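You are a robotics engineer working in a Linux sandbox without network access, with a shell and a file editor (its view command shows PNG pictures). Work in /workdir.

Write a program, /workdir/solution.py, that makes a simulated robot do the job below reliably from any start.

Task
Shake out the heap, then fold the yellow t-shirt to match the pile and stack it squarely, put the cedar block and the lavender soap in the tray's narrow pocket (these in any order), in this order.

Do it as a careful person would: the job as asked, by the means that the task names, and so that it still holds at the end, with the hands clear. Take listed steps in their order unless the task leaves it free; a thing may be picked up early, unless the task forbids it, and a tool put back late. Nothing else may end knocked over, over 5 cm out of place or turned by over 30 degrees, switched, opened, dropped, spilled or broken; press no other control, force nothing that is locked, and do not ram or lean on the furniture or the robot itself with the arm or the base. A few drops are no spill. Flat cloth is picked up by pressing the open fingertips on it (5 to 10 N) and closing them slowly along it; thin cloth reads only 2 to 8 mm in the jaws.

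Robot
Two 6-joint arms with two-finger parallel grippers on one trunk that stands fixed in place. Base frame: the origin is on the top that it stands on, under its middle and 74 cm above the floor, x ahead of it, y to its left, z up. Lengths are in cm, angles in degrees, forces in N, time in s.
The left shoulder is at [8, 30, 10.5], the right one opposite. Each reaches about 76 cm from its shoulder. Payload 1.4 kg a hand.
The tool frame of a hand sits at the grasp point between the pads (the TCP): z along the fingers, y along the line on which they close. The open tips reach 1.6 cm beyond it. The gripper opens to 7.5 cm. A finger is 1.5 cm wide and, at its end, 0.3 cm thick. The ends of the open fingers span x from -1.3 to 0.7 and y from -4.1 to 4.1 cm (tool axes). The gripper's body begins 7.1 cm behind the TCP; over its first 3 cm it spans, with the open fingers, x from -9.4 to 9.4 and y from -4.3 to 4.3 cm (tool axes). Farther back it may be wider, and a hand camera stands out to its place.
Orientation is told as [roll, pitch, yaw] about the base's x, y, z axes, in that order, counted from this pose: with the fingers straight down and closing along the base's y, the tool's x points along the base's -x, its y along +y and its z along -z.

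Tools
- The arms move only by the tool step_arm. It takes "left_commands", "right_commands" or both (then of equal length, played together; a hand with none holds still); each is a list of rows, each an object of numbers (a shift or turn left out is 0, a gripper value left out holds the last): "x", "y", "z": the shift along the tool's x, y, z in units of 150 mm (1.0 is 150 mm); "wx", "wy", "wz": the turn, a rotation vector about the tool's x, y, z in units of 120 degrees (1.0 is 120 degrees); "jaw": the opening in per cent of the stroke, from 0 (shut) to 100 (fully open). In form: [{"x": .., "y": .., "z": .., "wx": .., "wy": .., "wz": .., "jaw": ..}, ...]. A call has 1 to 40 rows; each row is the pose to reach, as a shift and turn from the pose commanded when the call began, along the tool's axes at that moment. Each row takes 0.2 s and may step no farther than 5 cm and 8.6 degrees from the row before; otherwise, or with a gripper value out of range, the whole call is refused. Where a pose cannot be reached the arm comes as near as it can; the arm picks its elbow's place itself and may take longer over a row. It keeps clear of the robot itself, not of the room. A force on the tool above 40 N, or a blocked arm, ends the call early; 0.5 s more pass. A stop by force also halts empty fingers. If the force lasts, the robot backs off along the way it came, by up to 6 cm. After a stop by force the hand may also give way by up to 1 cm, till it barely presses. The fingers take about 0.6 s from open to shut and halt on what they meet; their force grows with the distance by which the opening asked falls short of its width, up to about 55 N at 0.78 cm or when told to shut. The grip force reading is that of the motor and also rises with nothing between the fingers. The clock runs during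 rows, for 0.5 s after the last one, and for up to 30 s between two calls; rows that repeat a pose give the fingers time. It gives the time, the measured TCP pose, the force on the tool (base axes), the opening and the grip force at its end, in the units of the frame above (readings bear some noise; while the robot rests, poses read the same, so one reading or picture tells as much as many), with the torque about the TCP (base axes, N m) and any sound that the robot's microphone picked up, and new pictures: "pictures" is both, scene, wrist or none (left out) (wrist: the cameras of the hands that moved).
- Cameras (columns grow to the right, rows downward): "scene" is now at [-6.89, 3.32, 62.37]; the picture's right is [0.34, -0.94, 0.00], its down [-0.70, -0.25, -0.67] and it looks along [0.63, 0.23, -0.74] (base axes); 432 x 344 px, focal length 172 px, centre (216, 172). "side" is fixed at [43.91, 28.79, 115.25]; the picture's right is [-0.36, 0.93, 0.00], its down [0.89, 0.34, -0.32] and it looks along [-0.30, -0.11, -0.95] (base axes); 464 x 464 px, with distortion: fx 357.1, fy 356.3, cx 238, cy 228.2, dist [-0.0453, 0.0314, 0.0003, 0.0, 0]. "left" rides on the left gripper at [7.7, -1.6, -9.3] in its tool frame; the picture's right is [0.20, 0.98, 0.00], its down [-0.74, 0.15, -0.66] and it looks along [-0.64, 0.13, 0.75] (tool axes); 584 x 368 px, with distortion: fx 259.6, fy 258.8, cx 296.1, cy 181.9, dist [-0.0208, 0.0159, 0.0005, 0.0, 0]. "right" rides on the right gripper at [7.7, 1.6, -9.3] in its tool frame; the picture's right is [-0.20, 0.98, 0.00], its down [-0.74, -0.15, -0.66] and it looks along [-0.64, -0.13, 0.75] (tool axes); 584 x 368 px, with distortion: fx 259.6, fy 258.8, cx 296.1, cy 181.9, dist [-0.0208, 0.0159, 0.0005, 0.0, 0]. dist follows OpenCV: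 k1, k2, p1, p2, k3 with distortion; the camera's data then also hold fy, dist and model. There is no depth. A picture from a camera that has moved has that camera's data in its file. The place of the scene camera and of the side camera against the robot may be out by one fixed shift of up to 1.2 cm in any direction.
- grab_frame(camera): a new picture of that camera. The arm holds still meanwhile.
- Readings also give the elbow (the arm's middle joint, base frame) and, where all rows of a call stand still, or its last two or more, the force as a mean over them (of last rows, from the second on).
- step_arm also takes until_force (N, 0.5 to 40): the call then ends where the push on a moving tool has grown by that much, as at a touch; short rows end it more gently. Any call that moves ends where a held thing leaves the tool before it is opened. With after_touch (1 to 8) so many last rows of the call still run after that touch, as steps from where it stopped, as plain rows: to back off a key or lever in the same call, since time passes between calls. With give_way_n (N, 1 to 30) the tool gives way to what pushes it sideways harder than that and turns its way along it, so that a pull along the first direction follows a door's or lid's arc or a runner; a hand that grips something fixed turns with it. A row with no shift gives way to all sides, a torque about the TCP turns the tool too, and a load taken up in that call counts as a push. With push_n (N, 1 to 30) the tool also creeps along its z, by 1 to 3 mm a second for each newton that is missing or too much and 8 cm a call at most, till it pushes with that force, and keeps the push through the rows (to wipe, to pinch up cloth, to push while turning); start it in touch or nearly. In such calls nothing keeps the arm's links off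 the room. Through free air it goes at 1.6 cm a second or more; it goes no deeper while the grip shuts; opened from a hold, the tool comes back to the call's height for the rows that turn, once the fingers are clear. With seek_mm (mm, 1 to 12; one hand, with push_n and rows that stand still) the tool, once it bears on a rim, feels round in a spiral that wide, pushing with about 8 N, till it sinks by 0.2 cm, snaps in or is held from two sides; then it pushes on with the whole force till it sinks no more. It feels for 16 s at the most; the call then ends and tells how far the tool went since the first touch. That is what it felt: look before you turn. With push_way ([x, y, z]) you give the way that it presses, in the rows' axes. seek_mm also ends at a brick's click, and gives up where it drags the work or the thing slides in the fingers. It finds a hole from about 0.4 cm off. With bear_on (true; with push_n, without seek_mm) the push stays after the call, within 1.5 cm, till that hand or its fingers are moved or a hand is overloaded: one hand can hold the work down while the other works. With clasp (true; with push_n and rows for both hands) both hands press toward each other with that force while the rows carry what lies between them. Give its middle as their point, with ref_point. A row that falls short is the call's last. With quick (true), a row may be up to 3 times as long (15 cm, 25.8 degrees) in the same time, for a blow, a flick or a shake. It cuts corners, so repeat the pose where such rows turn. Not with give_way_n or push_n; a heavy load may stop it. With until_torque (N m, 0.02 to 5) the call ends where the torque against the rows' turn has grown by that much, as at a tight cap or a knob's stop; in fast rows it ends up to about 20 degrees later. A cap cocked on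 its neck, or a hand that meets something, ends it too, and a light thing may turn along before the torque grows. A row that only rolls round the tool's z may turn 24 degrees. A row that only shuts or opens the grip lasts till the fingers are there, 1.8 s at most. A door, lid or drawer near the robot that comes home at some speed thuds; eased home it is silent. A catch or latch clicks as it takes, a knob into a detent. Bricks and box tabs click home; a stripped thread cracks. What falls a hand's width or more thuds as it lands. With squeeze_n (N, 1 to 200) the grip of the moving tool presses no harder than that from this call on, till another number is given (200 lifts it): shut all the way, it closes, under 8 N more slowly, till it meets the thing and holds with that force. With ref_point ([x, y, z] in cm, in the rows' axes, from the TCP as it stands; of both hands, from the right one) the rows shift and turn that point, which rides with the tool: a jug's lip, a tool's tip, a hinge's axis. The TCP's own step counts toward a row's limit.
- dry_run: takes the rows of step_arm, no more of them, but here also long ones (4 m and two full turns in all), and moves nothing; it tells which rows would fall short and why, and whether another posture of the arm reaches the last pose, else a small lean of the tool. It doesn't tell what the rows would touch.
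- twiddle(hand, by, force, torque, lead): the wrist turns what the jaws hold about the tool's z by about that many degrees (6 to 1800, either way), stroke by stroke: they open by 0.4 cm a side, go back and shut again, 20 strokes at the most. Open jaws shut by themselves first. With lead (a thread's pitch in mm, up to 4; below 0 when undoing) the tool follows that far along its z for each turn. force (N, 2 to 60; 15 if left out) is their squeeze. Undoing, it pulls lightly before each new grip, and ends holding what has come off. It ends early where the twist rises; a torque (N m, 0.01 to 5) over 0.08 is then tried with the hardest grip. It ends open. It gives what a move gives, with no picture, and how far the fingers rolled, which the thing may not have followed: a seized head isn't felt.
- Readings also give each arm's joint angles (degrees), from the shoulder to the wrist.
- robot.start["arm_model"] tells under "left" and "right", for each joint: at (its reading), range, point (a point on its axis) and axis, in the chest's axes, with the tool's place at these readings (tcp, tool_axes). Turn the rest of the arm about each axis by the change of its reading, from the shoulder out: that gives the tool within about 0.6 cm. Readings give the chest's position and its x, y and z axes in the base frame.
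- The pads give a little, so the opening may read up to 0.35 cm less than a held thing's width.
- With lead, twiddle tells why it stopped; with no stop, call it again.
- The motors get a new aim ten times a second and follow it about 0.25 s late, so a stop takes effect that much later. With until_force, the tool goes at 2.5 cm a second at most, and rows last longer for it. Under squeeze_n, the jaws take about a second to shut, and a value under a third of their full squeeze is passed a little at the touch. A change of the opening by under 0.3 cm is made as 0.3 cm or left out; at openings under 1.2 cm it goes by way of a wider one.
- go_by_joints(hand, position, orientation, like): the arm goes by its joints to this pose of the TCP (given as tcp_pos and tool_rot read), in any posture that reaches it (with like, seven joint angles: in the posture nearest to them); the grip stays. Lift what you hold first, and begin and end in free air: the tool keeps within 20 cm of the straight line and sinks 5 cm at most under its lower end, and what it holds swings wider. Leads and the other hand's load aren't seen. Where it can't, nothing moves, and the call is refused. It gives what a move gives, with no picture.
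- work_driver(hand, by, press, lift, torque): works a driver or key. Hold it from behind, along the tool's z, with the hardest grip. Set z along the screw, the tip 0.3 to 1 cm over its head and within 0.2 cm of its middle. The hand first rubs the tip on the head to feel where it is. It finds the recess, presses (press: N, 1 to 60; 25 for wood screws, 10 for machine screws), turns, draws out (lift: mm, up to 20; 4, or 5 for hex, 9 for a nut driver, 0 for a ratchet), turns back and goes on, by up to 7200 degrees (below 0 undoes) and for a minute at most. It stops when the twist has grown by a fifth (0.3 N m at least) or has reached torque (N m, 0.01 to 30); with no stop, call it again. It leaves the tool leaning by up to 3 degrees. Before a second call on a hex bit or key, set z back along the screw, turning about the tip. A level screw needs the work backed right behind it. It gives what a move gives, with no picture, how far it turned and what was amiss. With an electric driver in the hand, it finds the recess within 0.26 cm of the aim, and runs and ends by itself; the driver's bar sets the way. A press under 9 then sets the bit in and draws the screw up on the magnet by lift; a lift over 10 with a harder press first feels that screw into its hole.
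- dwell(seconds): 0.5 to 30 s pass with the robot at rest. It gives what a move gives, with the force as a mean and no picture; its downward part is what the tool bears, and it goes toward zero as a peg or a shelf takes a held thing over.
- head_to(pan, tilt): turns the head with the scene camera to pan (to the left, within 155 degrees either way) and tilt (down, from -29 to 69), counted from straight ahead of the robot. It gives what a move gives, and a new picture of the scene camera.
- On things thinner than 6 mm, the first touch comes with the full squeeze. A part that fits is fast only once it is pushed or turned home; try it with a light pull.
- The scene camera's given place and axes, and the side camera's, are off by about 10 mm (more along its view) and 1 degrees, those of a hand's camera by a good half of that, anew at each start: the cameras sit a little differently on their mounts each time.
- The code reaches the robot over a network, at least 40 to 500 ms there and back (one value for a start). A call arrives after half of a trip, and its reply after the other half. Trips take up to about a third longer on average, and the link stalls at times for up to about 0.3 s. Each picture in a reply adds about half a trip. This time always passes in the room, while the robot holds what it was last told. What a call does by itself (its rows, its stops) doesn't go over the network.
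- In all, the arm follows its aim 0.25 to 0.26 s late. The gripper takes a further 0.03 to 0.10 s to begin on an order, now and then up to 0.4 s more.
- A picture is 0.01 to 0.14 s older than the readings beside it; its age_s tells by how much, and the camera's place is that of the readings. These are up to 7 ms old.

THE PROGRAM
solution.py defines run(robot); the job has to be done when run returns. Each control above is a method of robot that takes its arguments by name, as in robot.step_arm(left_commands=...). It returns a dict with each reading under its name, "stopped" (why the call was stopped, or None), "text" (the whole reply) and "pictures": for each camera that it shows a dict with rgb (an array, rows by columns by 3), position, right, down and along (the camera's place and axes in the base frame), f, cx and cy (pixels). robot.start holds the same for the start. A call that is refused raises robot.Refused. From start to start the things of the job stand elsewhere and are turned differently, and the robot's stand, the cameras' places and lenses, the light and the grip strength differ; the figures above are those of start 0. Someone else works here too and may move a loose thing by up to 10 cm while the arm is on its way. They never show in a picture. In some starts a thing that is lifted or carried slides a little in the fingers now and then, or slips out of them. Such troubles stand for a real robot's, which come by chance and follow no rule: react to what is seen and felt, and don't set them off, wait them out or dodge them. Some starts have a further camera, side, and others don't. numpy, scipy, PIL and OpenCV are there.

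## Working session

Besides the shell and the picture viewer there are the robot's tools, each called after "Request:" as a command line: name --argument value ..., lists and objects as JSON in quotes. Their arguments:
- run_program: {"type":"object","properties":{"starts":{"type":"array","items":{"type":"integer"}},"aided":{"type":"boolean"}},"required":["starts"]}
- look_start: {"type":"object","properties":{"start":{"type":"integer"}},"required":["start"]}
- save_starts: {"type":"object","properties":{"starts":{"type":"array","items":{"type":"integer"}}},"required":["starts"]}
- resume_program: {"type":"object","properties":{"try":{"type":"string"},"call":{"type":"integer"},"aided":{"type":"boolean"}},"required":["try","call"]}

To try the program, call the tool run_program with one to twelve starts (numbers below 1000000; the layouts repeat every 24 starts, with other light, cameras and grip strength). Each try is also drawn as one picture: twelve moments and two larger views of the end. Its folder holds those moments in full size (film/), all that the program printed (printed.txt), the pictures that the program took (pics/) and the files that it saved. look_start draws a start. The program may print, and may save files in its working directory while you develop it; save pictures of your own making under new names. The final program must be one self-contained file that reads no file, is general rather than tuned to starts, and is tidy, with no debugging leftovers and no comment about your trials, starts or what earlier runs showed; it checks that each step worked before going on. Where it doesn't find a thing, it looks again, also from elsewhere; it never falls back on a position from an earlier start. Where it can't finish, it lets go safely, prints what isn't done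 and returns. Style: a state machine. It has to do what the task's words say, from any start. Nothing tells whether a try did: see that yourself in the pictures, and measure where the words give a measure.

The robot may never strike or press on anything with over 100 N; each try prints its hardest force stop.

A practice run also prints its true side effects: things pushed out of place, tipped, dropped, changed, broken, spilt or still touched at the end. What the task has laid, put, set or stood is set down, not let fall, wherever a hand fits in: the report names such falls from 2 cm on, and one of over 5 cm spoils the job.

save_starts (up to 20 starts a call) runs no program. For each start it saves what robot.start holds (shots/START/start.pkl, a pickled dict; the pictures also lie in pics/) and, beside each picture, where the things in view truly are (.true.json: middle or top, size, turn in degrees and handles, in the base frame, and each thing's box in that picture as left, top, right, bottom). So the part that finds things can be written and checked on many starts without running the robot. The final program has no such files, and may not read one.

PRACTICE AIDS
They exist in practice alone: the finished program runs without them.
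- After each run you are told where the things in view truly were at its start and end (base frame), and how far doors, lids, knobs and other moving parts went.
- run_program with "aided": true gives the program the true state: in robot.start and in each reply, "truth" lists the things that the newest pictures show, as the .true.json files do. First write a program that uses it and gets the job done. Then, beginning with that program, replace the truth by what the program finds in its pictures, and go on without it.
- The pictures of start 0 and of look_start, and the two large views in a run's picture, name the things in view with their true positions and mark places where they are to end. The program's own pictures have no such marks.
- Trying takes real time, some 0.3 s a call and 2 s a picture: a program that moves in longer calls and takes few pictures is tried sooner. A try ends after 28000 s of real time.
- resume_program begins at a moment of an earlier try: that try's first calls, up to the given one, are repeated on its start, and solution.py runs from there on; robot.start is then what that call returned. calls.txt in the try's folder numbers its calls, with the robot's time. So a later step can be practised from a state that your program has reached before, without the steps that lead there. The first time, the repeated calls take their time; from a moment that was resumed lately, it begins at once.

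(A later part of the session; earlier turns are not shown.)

```bash
cd /workdir; sed -n 1,360p src/e_job.py
```

```text
# ---------------------------------------------------------------- the job

WATCH, TRAY_WATCH = (0, 56), (52, 46)                   # head pan and tilt for the work area and the tray's place
ASIDE = {hand: pose((24, 42 * SIDE[hand]), 15) for hand in HANDS}
PRESS = 0.7                                             # a TCP aim this low presses the tips on the table
GRASP = 1.9                                             # TCP height for the block and the soap
TRAY, RIM, FLOOR = vec(35.0, 25.5), 2.6, 0.4            # the tray's length and width, its rim's and floor's height
TRAY_LINES = (-17.2, -11.2, 17.2), (-12.45, 12.45)      # its rims and the divider, from its middle
POCKET_LINES = (-3.0, 3.0), (-12.45, 12.45)
POCKET = -14.2                                          # the narrow pocket, along the tray from its middle
PILE, PILE_TOP = vec(22.9, 18.9), 4.7
PACKET, FLAP = vec(22.6, 18.2), 6.2                     # where the folds go: length, width, and the near side's flap
SLEEVE = 9.0                                            # how far a sleeve reaches beyond the shirt's side
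STRIP = vec(18, 16.0)                                   # the near hem corner's place for the last fold
TRAY_NEAR = vec(28, -5, -94)                            # the tray's place and yaw while the shirt is rolled over
HANDLE = 7.5                                            # where along the tray its rim is taken
HANDOVER = vec(28, 4)                                   # where both hands reach the table at ease
V = {}

# Where the left hand looks at its own (1) or at the other arm's (-1) mounting plate; mirrored for the right.
PLATE_VIEWS = ((1, (17, 12, 13, 50, 0, 0)), (-1, (15, -4, 13, -55, -15, 0)), (-1, (15, -12, 13, -100, 0, 0)),
               (1, (15, 14, 15, -160, 0, 0)))

# Two hands only a folded shirt's width apart must splay to keep their wrists and cameras clear of each other.
# Share of the way, height, then yaw, pitch and roll of the left and of the right hand.
HALF_FOLD = ((0.0, PRESS, (8, -20, 0), (15, 28, 0)),
             (0.0, 3, (8, -20, -10), (12, 28, 20)),
             (0.12, 9, (0, -10, -25), (5, 28, 15)),
             (0.48, 15, (0, -12, -30), (0, 26, 8)),
             (0.85, 10, (-12, 0, -30), (-3, 23, 8)),
             (1.0, 3.9, (-20, 8, -30), (-8, 11, 4)))
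# The same for the folded shirt, held by its last fold: drawing it onto the pile, and rolling it over there.
TAKE_FOLD = ((20, -18, -13), (25, 26, -14))
DRAW_UP = ((0.0, 6, (6, -22, -12), (16, 26, 2)),
           (0.2, 9.7, (3, -18, -20), (6, 28, 18)),
           (0.7, 9.7, (0, -12, -24), (0, 28, 28)),
           (1.0, 7.7, (0, -12, -26), (0, 28, 30)))
# Here the first numbers are the way along and across the pile from its middle, and the height counts from its top.
ROLL_OVER = ((-14, -0.7, 3.8, (3, -18, -18), (6, 28, 16)),
             (-25, -1.0, 8, (0, -10, -24), (0, 30, 30)),
             (-26.5, -1.0, 12, (0, 0, -28), (0, 30, 30)),
             (-20, -0.8, 12.5, (0, -8, -30), (0, 30, 20)),
             (-12, -0.6, 11.5, (0, -10, -30), (0, 30, 15)),
             (0, -0.4, 8, (-12, 0, -30), (-3, 23, 8)),
             (9.1, -0.4, 4.2, (-20, 8, -30), (-8, 11, 4)))


def closing_yaw(direction, near):
    """The yaw closest to `near` at which the fingers close along this direction."""
    return near + wrapped(bearing(direction) + 90 - near, 180)


def mirrored(hand, left):
    """A pose for the left hand as the same for this hand."""
    return vec(*left) * (1, SIDE[hand], 1, SIDE[hand], 1, SIDE[hand])


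def leaning(upright, towards, angle):
    """The pose with the fingers pointing that far towards a direction."""
    return upright + angle * vec(0, 0, 0, 0, heading(upright[3]) @ towards, heading(upright[3] + 90) @ towards)


def dipped(grip, outward):
    """The grip with its outer finger a little the lower, so that it gathers the cloth's undermost layer too."""
    return grip - (0, 0, 0, 0, 0, V.get("dip", 6) * np.sign(heading(grip[3] + 90) @ outward))


def shifted(poses, x=0.0, y=0.0, z=0.0):
    return {hand: one + (x, y, z, 0, 0, 0) for hand, one in poses.items()}


def abreast(middle, z, direction, span, splay):
    """Both hands' poses on a line of this direction, the left one ahead on it."""
    return {hand: by_tips(hand, pose(middle + SIDE[hand] * span / 2 * heading(direction), z, direction + yaw, pitch, roll))
            for hand, (yaw, pitch, roll) in zip(HANDS, splay)}


def end_places(points, out, inset):
    """Where the left and the right hand find a folded shirt's left end, so far in from its sides."""
    across, along = points @ out, points @ left_of(out)
    sides = np.quantile(across[np.abs(along - along.max() + 5) < 3], (0.995, 0.005)) - vec(inset, -inset)
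    return [side * out + along[np.abs(across - side) < 0.6].max() * left_of(out) for side in sides]


def arc(starts, ends, rise=0.8):
    """The way on which held points turn over a fold line to these poses."""
    way = []
    for angle in np.linspace(0, np.pi, 7)[1:]:
        way.append({hand: starts[hand] + (ends[hand] - starts[hand]) * (1 - np.cos(angle)) / 2 for hand in ends})
        for hand, end in ends.items():
            radius = np.linalg.norm((end - starts[hand])[:2]) / 2
            way[-1][hand][2] = 2.2 + (end[2] - 2.2) * angle / np.pi + rise * radius * np.sin(angle)
    return way


class Job:
    def __init__(self, robot):
        self.robot, self.arms = robot, Arms(robot)
        self.head, self.visits, self.tries = None, Counter(), 0
        self.tray, self.home, self.pile = None, None, vec(3.2, 0)
        self.done, self.given_up = set(), set()

    # ---- looking

    def look(self, head=WATCH):
        """The newest picture from the head, turned this way."""
        if head != self.head:
            self.arms.call("head_to", pan=head[0], tilt=head[1])
        elif "scene" not in self.arms.reading["pictures"]:
            self.arms.call("grab_frame", camera="scene")
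        self.head = head
        return self.arms.reading["pictures"]["scene"]

    def view(self, z=0.5):
        return Plan(Picture(self.look(), self.mount), (-4, max(self.front + 1.5, 50)), (self.right, 48), z, self.tint)

    def far_view(self, z):
        """The table's far left, with the left arm swung out of the way."""
        self.move("left").travel({"left": pose((27, -10), 16, -30)}).wait(1).play()
        return Plan(Picture(self.look(TRAY_WATCH), self.mount), (-12, self.front + 4), (20, 84), z, self.tint)

    def near_view(self, hand, middle, reach, z):
        """The newest picture from a hand's camera, round this place."""
        picture, window = self.arms.picture(hand), [(one - reach, one + reach) for one in middle]
        plan = Plan(picture, *window, z)
        plan.seen &= self.on_table(plan)
        return Plan(picture, *window, z, plan.greenest())

    def on_table(self, plan):
        return plan.seen & (plan.x < self.front - 0.3) & (plan.y > self.right + 0.3) & (np.hypot(plan.x, plan.y) > 6)

    def shirt(self, z=0.5):
        plan = self.view(z)
        parts = plan.blobs(plan.opened((plan.likeness("shirt") > 0.5) & (plan.x < self.front + 1.5), 0.3), 40)
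        if not parts:
            raise Trouble("the shirt is not in view")
        return plan, ndimage.binary_fill_holes(parts[0])

    def find_tray(self):
        """Finds the tray about where it was left, or else by the pile in it. Gives the view."""
        far = self.tray is None or self.tray[1] > 35
        plan = self.far_view(RIM) if far else self.view(RIM)
        guesses, yaw = ([], 0) if self.tray is None else ([self.tray[:2]], self.tray[2])
        for part in plan.blobs(plan.closed(plan.opened(plan.likeness("pile", 30) > 0.5, 0.8), 3), 150)[:1]:
            guesses.append(plan.points(part).mean(0) - 4.5 * heading(yaw))
        fit = max((plan.frame(TRAY_LINES, guess, yaw, 5, 14) for guess in guesses), key=lambda fit: fit.contrast, default=None)
        print("tray", self.tray, fit)  #dbg
        if not fit or fit.contrast < 0.03:
            raise Trouble("the tray is not in view")
        self.tray = np.r_[fit.middle, fit.yaw]
        return plan

    def find_pile(self, plan):
        """How far the pile's middle lies along and across the tray. Its collar's end is too ragged to count."""
        along = heading(self.tray[2])
        pile = plan.box(plan.likeness("pile", 30), self.tray[:2] + 4.2 * along, self.tray[2], PILE - (2, 1), (3.4, 3.9), 2.5, 4, 1.5)
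        offset = pile.middle + (pile.size[0] / 2 - 11.1) * along - self.tray[:2]
        return vec(offset @ along, offset @ left_of(along))

    def packet(self, floor=0.0):
        """The points of the shirt once it is folded in half, and the direction across it."""
        plan, mask = self.shirt(floor + 1.5)
        points = plan.points(mask)
        x, y = points.mean(0)
        fold = side_line(points, vec(0, 1), -x + vec(-7, 7))[0]
        far, near = (side_line(points, vec(way, 0), way * y + vec(-7, 7))[0] for way in (1, -1))
        return points, unit(far - near - left_of(fold))

    def find(self, name):
        """The middle of the block or the soap, and the yaw of its length."""
        for view in (self.view, self.far_view):
            plan = view(1.0)
            found = small_things(plan, name, self.on_table(plan) & ~self.over_pile(np.dstack([plan.x, plan.y]), 2.5))
            if found and found[0][0] < 2.6:
                return found[0][1:]
        raise Trouble("the %s is not in view" % name)

    def pile_middle(self):
        return self.tray[:2] + self.pile[0] * heading(self.tray[2]) + self.pile[1] * heading(self.tray[2] + 90)

    def over_pile(self, points, margin):
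        if self.tray is None:
            return np.zeros(points.shape[:-1], bool)
        offsets = (points - self.tray[:2]) @ np.array([heading(self.tray[2]), heading(self.tray[2] + 90)]).T
        return (np.abs(offsets - self.pile) < PILE / 2 + margin).all(-1)

    # ---- moving

    def move(self, *hands):
        return Motion(self.arms, hands or HANDS)

    def aside(self, motion):
        """Ends the motion with its hands out of the head camera's way."""
        hands = list(motion.rows)
        if not motion.travel({hand: ASIDE[hand] for hand in hands}).wait(1).play("scene"):
            self.retreat(hands)
        for hand in self.arms.unsure & set(hands):
            self.arms.settle(hand)

    def retreat(self, hands):
        """From anywhere to the side: up together, then one hand after the other, the farther one first."""
        self.move(*hands).by(z=max(11 - min(self.arms.pose[hand][2] for hand in hands), 1)).play()
        for hand in sorted(hands, key=lambda hand: -self.arms.pose[hand][0]):
            x, y = self.arms.pose[hand][:2] * (1, SIDE[hand])
            if y < 25:
                self.move(hand).by(x=max(22 - x, 1) * (y < 15), y=SIDE[hand] * max(15 - y, 10 * (x > 24))).play()
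            if not self.move(hand).travel({hand: ASIDE[hand]}).play():
                self.arms.pose[hand] = ASIDE[hand]
            self.arms.settle(hand)

    def recover(self, hands):
        """Lowers whatever these hands hold over the table, lets go of it and takes them out of the way."""
        aloft = [hand for hand in hands if self.arms.opening(hand) < 1
                 and (self.arms.pose[hand][2] > 14 or self.arms.pose[hand][0] > self.front)]
        if aloft:
            motion = self.move(*aloft)
            inside = {hand: pose((min(x, 24), y), max(z, 12), yaw) for hand, (x, y, z, yaw, _, _) in motion.pose.items()}
            motion.to(inside).to({hand: pose(at, 8, at[3]) for hand, at in inside.items()}).play(slack=8)
        motion = self.move(*hands)
        for hand in hands:
            motion.jaw(self.arms.opening(hand) + 2.5, [hand])
        motion.wait(5).play(squeeze_n=200)
        self.retreat(hands)

    def first_reachable(self, hand, poses, spare=0.0):
        """The first of these poses that the hand, as wide open as it is, can come down to, even if it lay so much nearer."""
        for end in poses:
            low = np.array([end, end + (0, 0, 2.5, 0, 0, 0)])
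            way = [np.r_[max(end[0], 26), end[1], 12, end[3:]], np.r_[end[:2], 11, end[3:]], end,
                   end + np.r_[unit(SHOULDER[hand][:2] - end[:2]), 0, 0, 0, 0], end - (spare, 0, 0, 0, 0, 0)]
            if joint_margin(hand, low[:, :3], plain_axes(low)).min() > 3 and self.arms.can_reach({hand: way}):
                return end
        raise Trouble("the %s hand finds no way to its place" % hand)

    def grip_pose(self, hand, place, direction, near):
        """A pose to pinch the cloth's edge, with the fingers closing as nearly from this direction as can be."""
        self.move(hand).jaw(5).wait(4).play()
        pitches = (0, 10, 20, 30) if place[0] > 20 else (0, -12, 10, 20)
        changes = sorted(product((0, -20, 20, -40, 40, -60, 60), pitches), key=lambda c: abs(c[0]) + abs(c[1]) * (1 + 2 * (c[1] < 0)))
        return self.first_reachable(hand, [dipped(pose(place, PRESS, closing_yaw(direction, near) + turn, pitch), direction)
                                           for turn, pitch in changes], 1.5)

    def holds(self, hand, least=0.08):
        return self.arms.opening(hand) > max(least, 0.3 * (self.arms.reading[hand + "_finger_force"] < 10))

    def pinch(self, grips, gap=4.0, height=8.0, first=None, least=0.08):
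        """Presses the open fingertips on the cloth and closes them. Backs out again unless they catch enough of it."""
        motion, grips = self.move(*grips).jaw(gap), shifted(grips, z=(0, -0.3, 0.4, -0.6)[self.tries % 4])
        if first:
            motion.travel(first)
        motion.travel(shifted(grips, z=height)).wait(1).to(shifted(grips, z=4.2)).to(shifted(grips, z=1.3), 6)
        motion.to(grips, 6).wait(2).shut(5).play(slack=2)
        held_back = [hand for hand in grips if self.arms.reading[hand + "_finger_force"] < 30]
        if held_back and all(self.arms.opening(hand) < gap - 1 for hand in grips):
            self.move(*held_back).by(z=2).shut(3).play()
        if not all(self.holds(hand, least if self.tries < 2 else 0.08) and self.arms.opening(hand) < gap - 1 for hand in grips):
            self.move(*grips).jaw(gap).wait(4).by(z=3, speed=12).to(shifted(grips, z=height)).to(first or {}).play(slack=3)
            raise Trouble("the fingers caught too little cloth")

    def let_go(self, *hands, gap=3.0):
        self.aside(self.move(*hands).jaw(gap).wait(4).by(z=3, speed=12).by(z=7))

    def carry(self, motion, pictures=None):
        if not motion.play(pictures, slack=3):
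            raise Trouble("a hand fell short of its way")
        if not all(self.holds(hand, 0.05) for hand in motion.rows):
            raise Trouble("the shirt slipped from the fingers")

    def shake(self, motion):
        for _ in range(2):
            motion.by(z=-11, speed=60).wait(1).by(z=11, speed=60).wait(1)
        return motion

    def follow(self, way, speed=16):
        motion = self.move(*way[0])
        for poses in way:
            motion.to(poses, speed)
        self.carry(motion.wait(1), V.get("snap"))

    def take(self, hand, name, by_ends=False, pitches=(0, -15, 15, 30)):
        """Picks up a small thing; gives the angle from the hand's yaw to the thing's length."""
        self.move(hand).jaw(7.5).wait(4).play(squeeze_n=200)
        place, along = self.find(name)
        yaws = sorted((wrapped(along + turn) for turn in (90, -90)), key=abs)
        if not by_ends:
            yaws = sorted((wrapped(along + turn) for turn in (0, 180)), key=abs) + yaws
        grip = self.first_reachable(hand, [pose(place, GRASP, yaw + off, pitch) for off in (0, 15, -15, 30, -30)
                                           for pitch in pitches for yaw in yaws])
        print("take", name, place.round(1), along, grip[3:])  #dbg
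        motion = self.move(hand).travel({hand: grip + (0, 0, 9, 0, 0, 0)}).wait(1).to({hand: grip + (0, 0, 4, 0, 0, 0)})
        whole = motion.to({hand: grip}, 8).wait(1).jaw(0).wait(6).play(squeeze_n=35)
        if not whole or not 1.5 < self.arms.opening(hand) < np.hypot(THINGS[name][0], 0 if by_ends else THINGS[name][1]) + 0.4:
            raise Trouble("the fingers missed the %s" % name)
        return 90 * round(wrapped(along - grip[3], 180) / 90)

    def bring(self, hand, way, speed=20, pictures=None):
        """Carries the held thing through these poses."""
        held, motion = self.arms.opening(hand), self.move(hand)
        for one in way:
            motion.to({hand: one}, speed)
        if not motion.wait(2).play(pictures) or self.arms.opening(hand) < held - 1:
            raise Trouble("a thing slipped from the %s hand" % hand)

    def put(self, hand, place, yaws):
        """Carries the held thing low over the table and sets it down."""
        start, low = self.arms.pose[hand], vec(0, 0, 2.8, 0, 0, 0)
        end = self.first_reachable(hand, [pose(place, GRASP, yaw, start[4]) for yaw in yaws])
        self.bring(hand, [start + low, end + low, end + low / 3, end])
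        self.let_go(hand, gap=min(self.arms.opening(hand) + 2, 7.5))

    def slide_tray(self, stops):
        """Takes the tray by the rim of its right side and slides it through these stops: x, y and yaw."""
        handle = lambda at, out=0.0: pose(at[:2] + HANDLE * heading(at[2]) - (TRAY[1] / 2 - 0.25 + out) * heading(at[2] + 90), 2.4, at[2])
        wide = handle(self.tray, 0.7)
        self.move("left").jaw(4.2).travel({"left": wide + (0, 0, 11, 0, 0, 0)}).wait(1).to({"left": wide}, 15).wait(2).play()
        if self.arms.measured("left")[0][2] > 3.6:
            raise Trouble("the fingers did not get round the tray's rim")
        self.move("left").jaw(0).to({"left": handle(self.tray)}).wait(5).play(squeeze_n=200)
        if not 0.2 < self.arms.opening("left") < 1.0:
            raise Trouble("the fingers missed the tray's rim")
        self.home = self.tray if self.home is None else self.home
        motion = self.move("left")
        for stop in stops:
            motion.to({"left": handle(stop)}, 12)
        goal = motion.pose["left"]
        motion.wait(2).play(slack=3)
        at = self.arms.measured_pose("left")
        self.tray = np.r_[at[:2] - handle(vec(0, 0, at[3]))[:2], at[3]]
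        if np.linalg.norm((goal - at)[:2]) > 5 or self.arms.opening("left") < 0.2:
            raise Trouble("the tray did not follow")
        self.move("left").by(*(goal - at)[:2], speed=6).wait(2).to({"left": goal}).play(slack=3)
        self.move("left").jaw(3).wait(4).by(z=11).play(slack=3)
        self.tray = stops[-1]

    def tray_route(self, goal):
        """The stops on the tray's way: it has to get past the left arm's foot, and makes a quarter turn."""
        lane, home = min(self.front - 5, 34), self.tray if self.home is None else self.home
        stops = [vec(lane, home[1], 0)] + [vec(lane, 30 - 3 * step, -30 * step) for step in range(4)] + [vec(TRAY_NEAR[0], 12, -90)]
        if goal[2] < -45:
            return [stop for stop in stops[:-1] if stop[1] < self.tray[1] + 1 and self.tray[2] > -80] + [goal]
        return [stop for stop in stops[::-1] if stop[1] > self.tray[1] + 1 and self.tray[1] < home[1] - 6] + [goal]

    def take_fold(self, floor=0.0):
        """Pinches all layers at the ends of the last fold; gives the middle between the hands, their direction and distance."""
        points, out = self.packet(floor)
        far, near = end_places(points, out, 1.7)
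        span, held = max(np.linalg.norm(far - near), 15), (far + near) / 2 - (V.get("bite", 1.1) + 0.25 * min(self.tries, 2)) * left_of(out)
        print("fold", far, near, bearing(out), np.ptp(points @ left_of(out)))  #dbg
        grips = abreast(held, (floor + PRESS) - 0.3 * (floor > 0), bearing(out), span, V.get("take", TAKE_FOLD))
        self.pinch(grips, V.get("gap1", 4.1), 7, {"left": grips["left"] + (5, 10, 13, 0, 0, 0), "right": grips["right"] + (5, -10, 10, 0, 0, 0)}, 0.3)
        return held, bearing(out), span

    # ---- states

    def survey(self):
        self.move().by(z=4).to(ASIDE, 50).play()
        for hand in HANDS:
            self.arms.settle(hand)
```

```bash
cd /workdir; sed -n 360,720p src/e_job.py
```

```text
            self.arms.settle(hand)
        self.mount, self.tint, self.front, self.right = calibrate(self.look())
        return "gauge_arms"

    def gauge_arms(self):
        """Learns how far each arm's readings are off, from its camera's views of the mounting plates."""
        for hand in HANDS:
            errors, sights, motion = np.zeros(12), [], self.move(hand).jaw(0).travel({hand: mirrored(hand, (26, 12, 14, 40, 0, 0))})
            for plate, view in PLATE_VIEWS:
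                if not motion.travel({hand: mirrored(hand, view)}).wait(2).play("wrist"):
                    raise Trouble("the %s hand did not get to its view" % hand)
                shot, motion = (self.arms.measured(hand), self.arms.reading["pictures"][hand]), self.move(hand)
                holes = plate_holes(hand_picture(hand, *shot, errors), plate * SIDE[hand])
                if holes:
                    sights.append((*shot, *holes))
                    errors = arm_errors(hand, sights)
            self.arms.errors[hand] = errors
            print("errors", hand, len(sights), errors.round(1))  #dbg
            self.aside(self.move(hand).travel({hand: mirrored(hand, (26, 20, 15, -60, 0, 0))}))
        return V.get("state", "clear_area")

    def clear_area(self):
        """Parks the block and the soap at the table's right end, out of the shirt's way."""
        places = {name: self.find(name)[0] for name in THINGS}
        spots = [vec(x, max(self.right + 4, -35)) for x in (min(self.front - 4.5, 40), np.clip(self.front - 14.5, 24.5, 30))]
        for name, other in zip(THINGS, list(THINGS)[::-1]):
            if places[name][1] > -30.5:
                spot = max(spots, key=lambda spot: min(np.linalg.norm(spot - places[other]), 8))
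                angle = self.take("right", name)
                self.put("right", spot, [wrapped(-angle - 30, 180) + 30, 0, 45])
                return "clear_area"
        self.move("right").wait(1).play("scene", squeeze_n=200)
        return "take_right_sleeve"

    def take_right_sleeve(self):
        """The tips of the sleeves are the heap's sharp corners. Pulling the right one out makes room for both hands."""
        plan, mask = self.shirt()
        (left, _, _), (right, outward, _) = opposite_tips(resampled(plan.outline(mask)), plan.eye)
        across = unit(left - right)
        outward = heading(bearing(outward - across) + 25)
        self.pinch({"right": self.grip_pose("right", right - (0.4 + 0.3 * self.tries) * outward, outward, 20)}, 3.2, 11, least=0.14)
        self.carry(self.move("right").by(*-6 * across, z=3).wait(1), "scene")
        self.tip = left - (1, 2)
        return "take_left_sleeve"

    def take_left_sleeve(self):
        plan, mask = self.shirt()
        found = corners(resampled(plan.outline(mask)))
        self.tip, outward, bend = min(found, key=lambda c: np.linalg.norm(c[0] - self.tip) - 0.04 * min(c[2], 90))
        outward = unit(outward + unit(self.tip - self.arms.pose["right"][:2]))
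        print("tip", self.tip, bend, bearing(outward))  #dbg
        grip = self.grip_pose("left", self.tip - (V.get("inset", 0.7) + 0.3 * self.tries) * outward, outward, -20)
        self.pinch({"left": grip}, V.get("gap", 3.4), 11, least=0.14)
        return "shake_out"

    def shake_out(self):
        """Lifts the heap by both sleeves, shakes it and draws it onto the table, face up."""
        both = lambda x, z, span: {hand: pose((x, 5 + SIDE[hand] * span / 2), z, -SIDE[hand] * 30) for hand in HANDS}
        low = np.interp(self.front, (37, 47, 52), (23, 18.5, 16))
        ends = {"left": pose((18.5, 25), low, 30), "right": pose((15.5, -17), low, -15, 28, 18)}
        self.carry(self.shake(self.move().by(z=10).to(both(self.front + 2, 36, 44), 35)), V.get("snap"))
        self.carry(self.move().to(both(self.front + 1, low + 3, 43)).to(ends).to(shifted(ends, z=11 - low), 15))
        self.aside(self.move("left").to({"left": pose((20, 25), 6, 30)}).jaw(4).wait(4).by(z=8))
        return "take_hem"

    def take_hem(self):
        """The left hand takes the hem's corner on the side whose sleeve the right hand still holds."""
        plan, mask = self.shirt()
        corner, outward, _ = max(corners(resampled(plan.outline(mask))), key=lambda c: c[0] @ heading(-30))
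        grip = self.grip_pose("left", corner - 1.7 * outward, heading(bearing(outward) + 45), -70)
        print("corner", corner, bearing(outward), grip)  #dbg
        self.pinch({"left": grip}, first={"left": pose((34, 20), 14, grip[3] / 2)})
        return "spread"

    def spread(self):
        """Hangs the shirt from that side and draws it onto the table, face down with its collar to the right."""
        both = lambda x, z, ahead, above: {"left": pose((x, 19), z, -10),
                                           "right": pose((x - ahead, -11.5), z + above, np.interp(x - ahead, (3, 9), (25, 70)))}
        out, near = self.front + 4, np.clip(self.front - 26, 12, 18)
        self.carry(self.shake(self.move().by(z=10).to(both(out, 28, 0, SLEEVE), 35)), V.get("snap"))
        self.carry(self.move().to(both(out, 8, 0, SLEEVE)).to(both(out - 8, 6, SLEEVE - 1, 2))
                   .to(both(near + 6, 4, SLEEVE, 0)).to(both(near, 2.6, SLEEVE, 0)).wait(1), "scene")
        plan, mask = self.shirt()
        x, y = plan.points(mask).T
        print("spread", near, np.ptp(y[x > near + 10]), x.max(), plan.area(mask))  #dbg
        flat = plan.area(mask) > 650 and np.ptp(y[x > near + 10]) > 34.5 and x.max() > min(near + 32, self.front - 2)
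        return "fold_near" if flat or self.visits["spread"] >= 3 else "spread"

    def fold_near(self):
        starts, ends = dict(self.arms.pose), {}
        for hand, beyond in zip(HANDS, (-1.2, SLEEVE - 1.2)):
            end = pose(starts[hand][:2] + (2 * (FLAP + beyond) - V.get("bend", 0.5), 0), 2.7, starts[hand][3])
            ends[hand] = leaning(end, vec(-1, 0), V.get("tilt", 20))
        self.follow(arc(starts, ends))
        self.let_go()
        return "draw_in"

    def drag(self, way, x):
        """Takes the near (-1) or far (1) folded edge by its ends and draws it square to this x."""
        plan, mask = self.shirt()
        points = plan.points(mask)
        normal, edge = side_line(points, vec(way, 0), sorted(way * (points[:, 1].mean() + vec(-14, 14))))
        along, inset = way * left_of(normal), V.get("band", 2.0)
        band = points[np.abs(points @ normal - edge + inset) < 0.6] @ along
        grips, ends = {}, {}
        for hand, end in zip(HANDS, (band.max() - 1.3, band.min() + 1.3)):
            grips[hand] = dipped(pose((edge - inset) * normal + end * along, PRESS, closing_yaw(along, 0)), SIDE[hand] * along)
            ends[hand] = pose((x - way * inset, STRIP[1] + end - band.max()), 2.6)
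        print("drag", grips, ends)  #dbg
        self.pinch(grips)
        self.carry(self.move().by(z=2.2).to(ends, 15).wait(1))
        self.let_go()

    def draw_in(self):
        self.drag(-1, np.clip(self.front - 36, 11.5, 17))
        return "fold_far"

    def draw_out(self):
        self.drag(1, min(STRIP[0] + PILE[1], self.front - 2.2))
        return "fold_half"

    def fold_far(self):
        """Folds the far side in by the hem's corner and the cuff; again, where either has stayed out."""
        plan, mask = self.shirt()
        points, ring = plan.points(mask), resampled(plan.outline(mask))
        normal, edge = side_line(points, vec(-1, 0), (-16, 14))
        out, along = -normal, -left_of(normal)
        line, again = PACKET[1] - edge, self.visits["fold_far"] - self.tries > 1
        hem_end = ring @ along > (ring @ along).max() - 16
        tips = [max(ring[hem_end], key=lambda p: p @ (out + along)), max(ring[~hem_end], key=lambda p: p @ (out - 0.4 * along * (not again)))]
        grips, ends = {}, {}
        for hand, tip, depth in zip(HANDS, tips, (5.0, 11.0)):
            print("far", hand, tip, tip @ out - line)  #dbg
            if tip @ out - line > 2:
                place = tip - V.get("deep", 0.7) * out - SIDE[hand] * 1.3 * along * (hand == "left" or not again)
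                place = place - max(0, place[0] - self.front + 2.2) * out
                beyond, yaw = place @ out - line, closing_yaw(out, -90 * SIDE[hand])
                grips[hand] = dipped(pose(place, PRESS, yaw), out)
                inside = max(beyond - V.get("bend", 0.5), depth * again)
                ends[hand] = leaning(pose(place - (beyond + inside) * out, 3.0, yaw), out, V.get("tilt", 20))
                if again:
                    break
        if not grips or self.visits["fold_far"] - self.tries > 4:
            return "draw_out"
        self.pinch(grips)
        self.follow(arc(grips, ends))
        self.let_go(*grips)
        return "fold_far"

    def fold_half(self):
        plan, mask = self.shirt(1.0)
        points = plan.points(mask)
        near, far = side_line(points, vec(-1, 0), (-14, 16))[0], side_line(points, vec(1, 0), (-16, 14))[0]
        out = unit(far - near)
        along = left_of(out)
        collar, hem = np.quantile(points @ along, (0.002, 0.998))
        sides = lambda low, high: np.quantile(points[(points @ along > low) & (points @ along < high)] @ out, (0.995, 0.005))
        drift = sides(collar + 5, collar + 12).mean() - sides(hem - 5, hem).mean()
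        line, ear = collar + PACKET[0] - 0.7, 2.6
        starts, ends = {}, {}
        far, near = sides(hem - 4, hem) + 0.3 * min(self.tries, 2) * vec(-1, 1)
        for hand, across in zip(HANDS, (np.clip(near + 16.5, far - 1.5, far - 1.1), near + 1.5)):
            reach = (points[np.abs(points @ out - across) < 0.6] @ along).max()
            starts[hand] = across * out + (reach - 0.9) * along
            ends[hand] = (across + drift) * out + (2 * line - reach + ear + V.get("bulge", 1.0)) * along
        way = [{hand: by_tips(hand, pose(starts[hand] + share * (ends[hand] - starts[hand]), z, bearing(out) + yaw, pitch, roll))
                for hand, (yaw, pitch, roll) in zip(HANDS, angles)} for share, z, *angles in HALF_FOLD]
        print("half", collar, hem, drift, starts, ends)  #dbg
        self.pinch({"right": way[0]["right"]}, gap=3.6, height=6)
        self.carry(self.move("right").to(way[1]))
        self.pinch({"left": way[0]["left"]}, gap=3.6, height=6, first={"left": way[0]["left"] + (3, 12, 11, 0, 0, 0)})
        self.follow(way[1:], 20)
        self.release_flip()
        return "fetch_tray"

    def release_flip(self):
        """Lets go at the end of a flip to the right, brushing the pinched edge flat."""
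        self.move().jaw(2.5).wait(3).by(y=-2.3, speed=10).by(x=0.5, z=4, speed=12).play()
        z = self.arms.pose["left"][2] + 5
        self.aside(self.move().to({"left": pose((38, 2), z + 2, -10, 0, -10), "right": pose((21, -23), z, 0, 10)}))

    def fetch_tray(self):
        """Brings the tray up to the folded shirt, since only one arm reaches its own place."""
        goal = vec(TRAY_NEAR[0], self.packet()[0][:, 1].max() + 6.3 + TRAY[0] / 2, -90)
        self.find_tray()
        self.slide_tray(self.tray_route(goal))
        self.aside(self.move("left"))
        return "draw_up"

    def draw_up(self):
        self.pile = self.find_pile(self.find_tray())
        print("mid", self.home, self.tray, self.pile)  #dbg
        start, direction, span = self.take_fold()
        along, turn = heading(self.tray[2]), self.tray[2] + 90 - direction
        end = self.pile_middle() + (self.pile_middle()[1] - 20.5) * along
        self.follow([abreast(start + share * (end - start), z, direction + share * turn, span, splay) for share, z, *splay in DRAW_UP], 12)
        motion = self.move().jaw(3).wait(4).by(y=0.7, z=3, speed=10)
        motion.to({"left": motion.pose["left"] + (2, 4, 4, 0, 0, 0), "right": motion.pose["right"] + (0, -3, 4, 0, 0, 0)})
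        self.aside(motion.to({"left": pose((38, 32), 17, 0, 0, -10), "right": pose((23, -8), 17, 0, 10)}))
        return "shift_tray"

    def shift_tray(self):
        self.find_tray()
        self.slide_tray([TRAY_NEAR])
        self.aside(self.move("left").by(x=7, z=2))
        return "stack"

    def stack(self):
        """Rolls the shirt over on the pile. Its loose end stays down all the while, so that nothing swings open."""
        self.find_tray()
        along, middle = heading(self.tray[2]), self.pile_middle()
        print("near", self.tray, middle)  #dbg
        span = self.take_fold(PILE_TOP)[2]
        self.follow([abreast(middle + ahead * along + across * left_of(along), PILE_TOP + z, self.tray[2] + 90, span, splay)
                     for ahead, across, z, *splay in V.get("roll", ROLL_OVER)])
        self.release_flip()
        return "square_up"

    def square_up(self):
        self.find_tray()
        plan, mask = self.shirt(PILE_TOP + 0.9)
        along, across = ((plan.points(mask) - self.pile_middle()) @ heading(self.tray[2] + turn) for turn in (0, 90))
        ends = lambda values: np.quantile(values, (0.003, 0.997)).round(1) if len(values) else None
        print("square", ends(along), ends(across), [ends(across[np.abs(along - at) < 1.5]) for at in (-7, 0, 7)],
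              [ends(along[np.abs(across - at) < 1]) for at in (-6, 0, 6)])
        self.done.add("shirt")
        return V.get("after", "return_tray")

    def return_tray(self):
        if self.home is not None:
            self.find_tray()
            print("back", self.tray, self.home)  #dbg
            if (np.abs(self.tray - self.home) > (2.5, 2.5, 8)).any() and self.visits["return_tray"] <= 3:
                self.slide_tray(self.tray_route(self.home))
                return "return_tray"
            self.aside(self.move("left"))
        return V.get("last", "hand_over")

    def waiting(self):
        return [name for name in THINGS if name not in self.done | self.given_up]

    def hand_over(self):
        """Sets the next small thing down where the left hand gets at it."""
        if not self.waiting():
            return "finish"
        name = self.waiting()[0]
        place, _ = self.find(name)
        if place[1] > HANDOVER[1] - 10:
            return "stow"
        angle = self.take("right", name)
        self.put("right", HANDOVER, [wrapped(90 - angle - 30, 180) + 30])
        return "hand_over"

    def stow(self):
        name, lean = self.waiting()[0], 15
        self.find_tray()
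        self.aside(self.move("left"))
        angle = self.take("left", name, by_ends=True, pitches=(lean,))
        onward, start, floor = heading(self.tray[2]), self.arms.pose["left"], self.arms.measured("left")[0][2] + FLOOR
        pocket, yaw = self.tray[:2] + POCKET * onward, self.tray[2] + wrapped(90 - angle, 180)
        first = np.clip(54 - pocket[1], 3.8, 8.3)
        spot = pocket - 0.4 * onward + (first - 7.6 * bool(self.done & set(THINGS))) * left_of(onward)
        bends = np.array([(27, min(self.tray[1] - 18, 30)), (max(pocket[0], 16), 40), (max(spot[0], 10), min(spot[1], 48)),
                          (spot[0], min(spot[1], 52)), spot])
        lift = 9.4 if self.over_pile(np.linspace(bends[:-1], bends[1:], 9), 3.5).any() else 5.2
        way = [pose(bend, GRASP + lift, yaw + turn, lean) for bend, turn in zip(bends, (-35, -15, 0, 0, 0))]
        self.bring("left", [start + (0, 0, 2.8, 0, 0, 0), np.r_[way[0][:2], GRASP + 2.8, way[0][3:]]] + way)
        at = lambda shift, lift: pose(spot + shift * onward, GRASP + lift, yaw, lean)
        for shift in (0, 1.2, -1.2):
            self.bring("left", [at(shift, 4.5), at(shift, FLOOR - 0.1)], 8)
            if self.arms.measured("left")[0][2] < floor + 0.9:
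                break
            self.bring("left", [at(shift, 5.2)], 8)
        else:
            self.bring("left", way[::-1])
            self.put("left", HANDOVER, [yaw])
            raise Trouble("the %s did not go into the pocket" % name)
        self.move("left").jaw(self.arms.opening("left") + 1.5).wait(4).by(z=4, speed=10).by(z=6).wait(1).play("wrist")
        plan = self.near_view("left", pocket, 18, 1.4)
        seen = small_things(plan, name, plan.seen & ~self.over_pile(np.dstack([plan.x, plan.y]), 1.5))
        print("laid", spot, seen[:2])  #dbg
        self.aside(self.move("left"))
        if not any(misfit < 3 and np.linalg.norm(place - spot) < 3.5 for misfit, place, _ in seen):
            raise Trouble("the %s does not show in the pocket" % name)
        self.done.add(name)
        return "hand_over"

    def finish(self):
        """Takes a last look at the tray, with the hands clear of it."""
        self.find_tray()


SHIRT_STATES = ("clear_area", "take_right_sleeve", "take_left_sleeve", "shake_out", "take_hem", "spread", "fold_near", "draw_in",
                "fold_far", "draw_out", "fold_half", "fetch_tray", "draw_up", "shift_tray", "stack", "square_up")
NEED_HOLD = ("take_left_sleeve", "shake_out", "take_hem", "spread", "fold_near")    # these begin with the shirt in hand


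def run(robot):
    job, state, failures = Job(robot), "survey", Counter()
    while state:
        step = (state, job.waiting()[0] if state in ("hand_over", "stow") and job.waiting() else None)
        job.visits[state] += 1
        job.tries = failures[step]
        try:
            state = getattr(job, state)()
        except (Trouble, robot.Refused) as trouble:
            print("%s: %s" % (state, trouble))
            failures[step] += 1
            keeps_hold = state in ("take_left_sleeve", "take_hem") and failures[step] % 3 and job.holds("right", 0.05)
            try:
                job.recover(["left"] if keeps_hold else HANDS)
            except (Trouble, robot.Refused):
                break
            if step[1]:
                job.given_up |= {step[1]} if failures[step] >= 4 else set()
                state = "hand_over"
            elif failures[step] >= 4 and not keeps_hold:
                state = "return_tray" if state in SHIRT_STATES else "hand_over" if state == "return_tray" else None
            elif state in NEED_HOLD and not keeps_hold:
                state = "take_right_sleeve"
    for name in ("shirt", *THINGS):
        if name not in job.done:
            print("Not done: the %s is not in its place." % name)
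```

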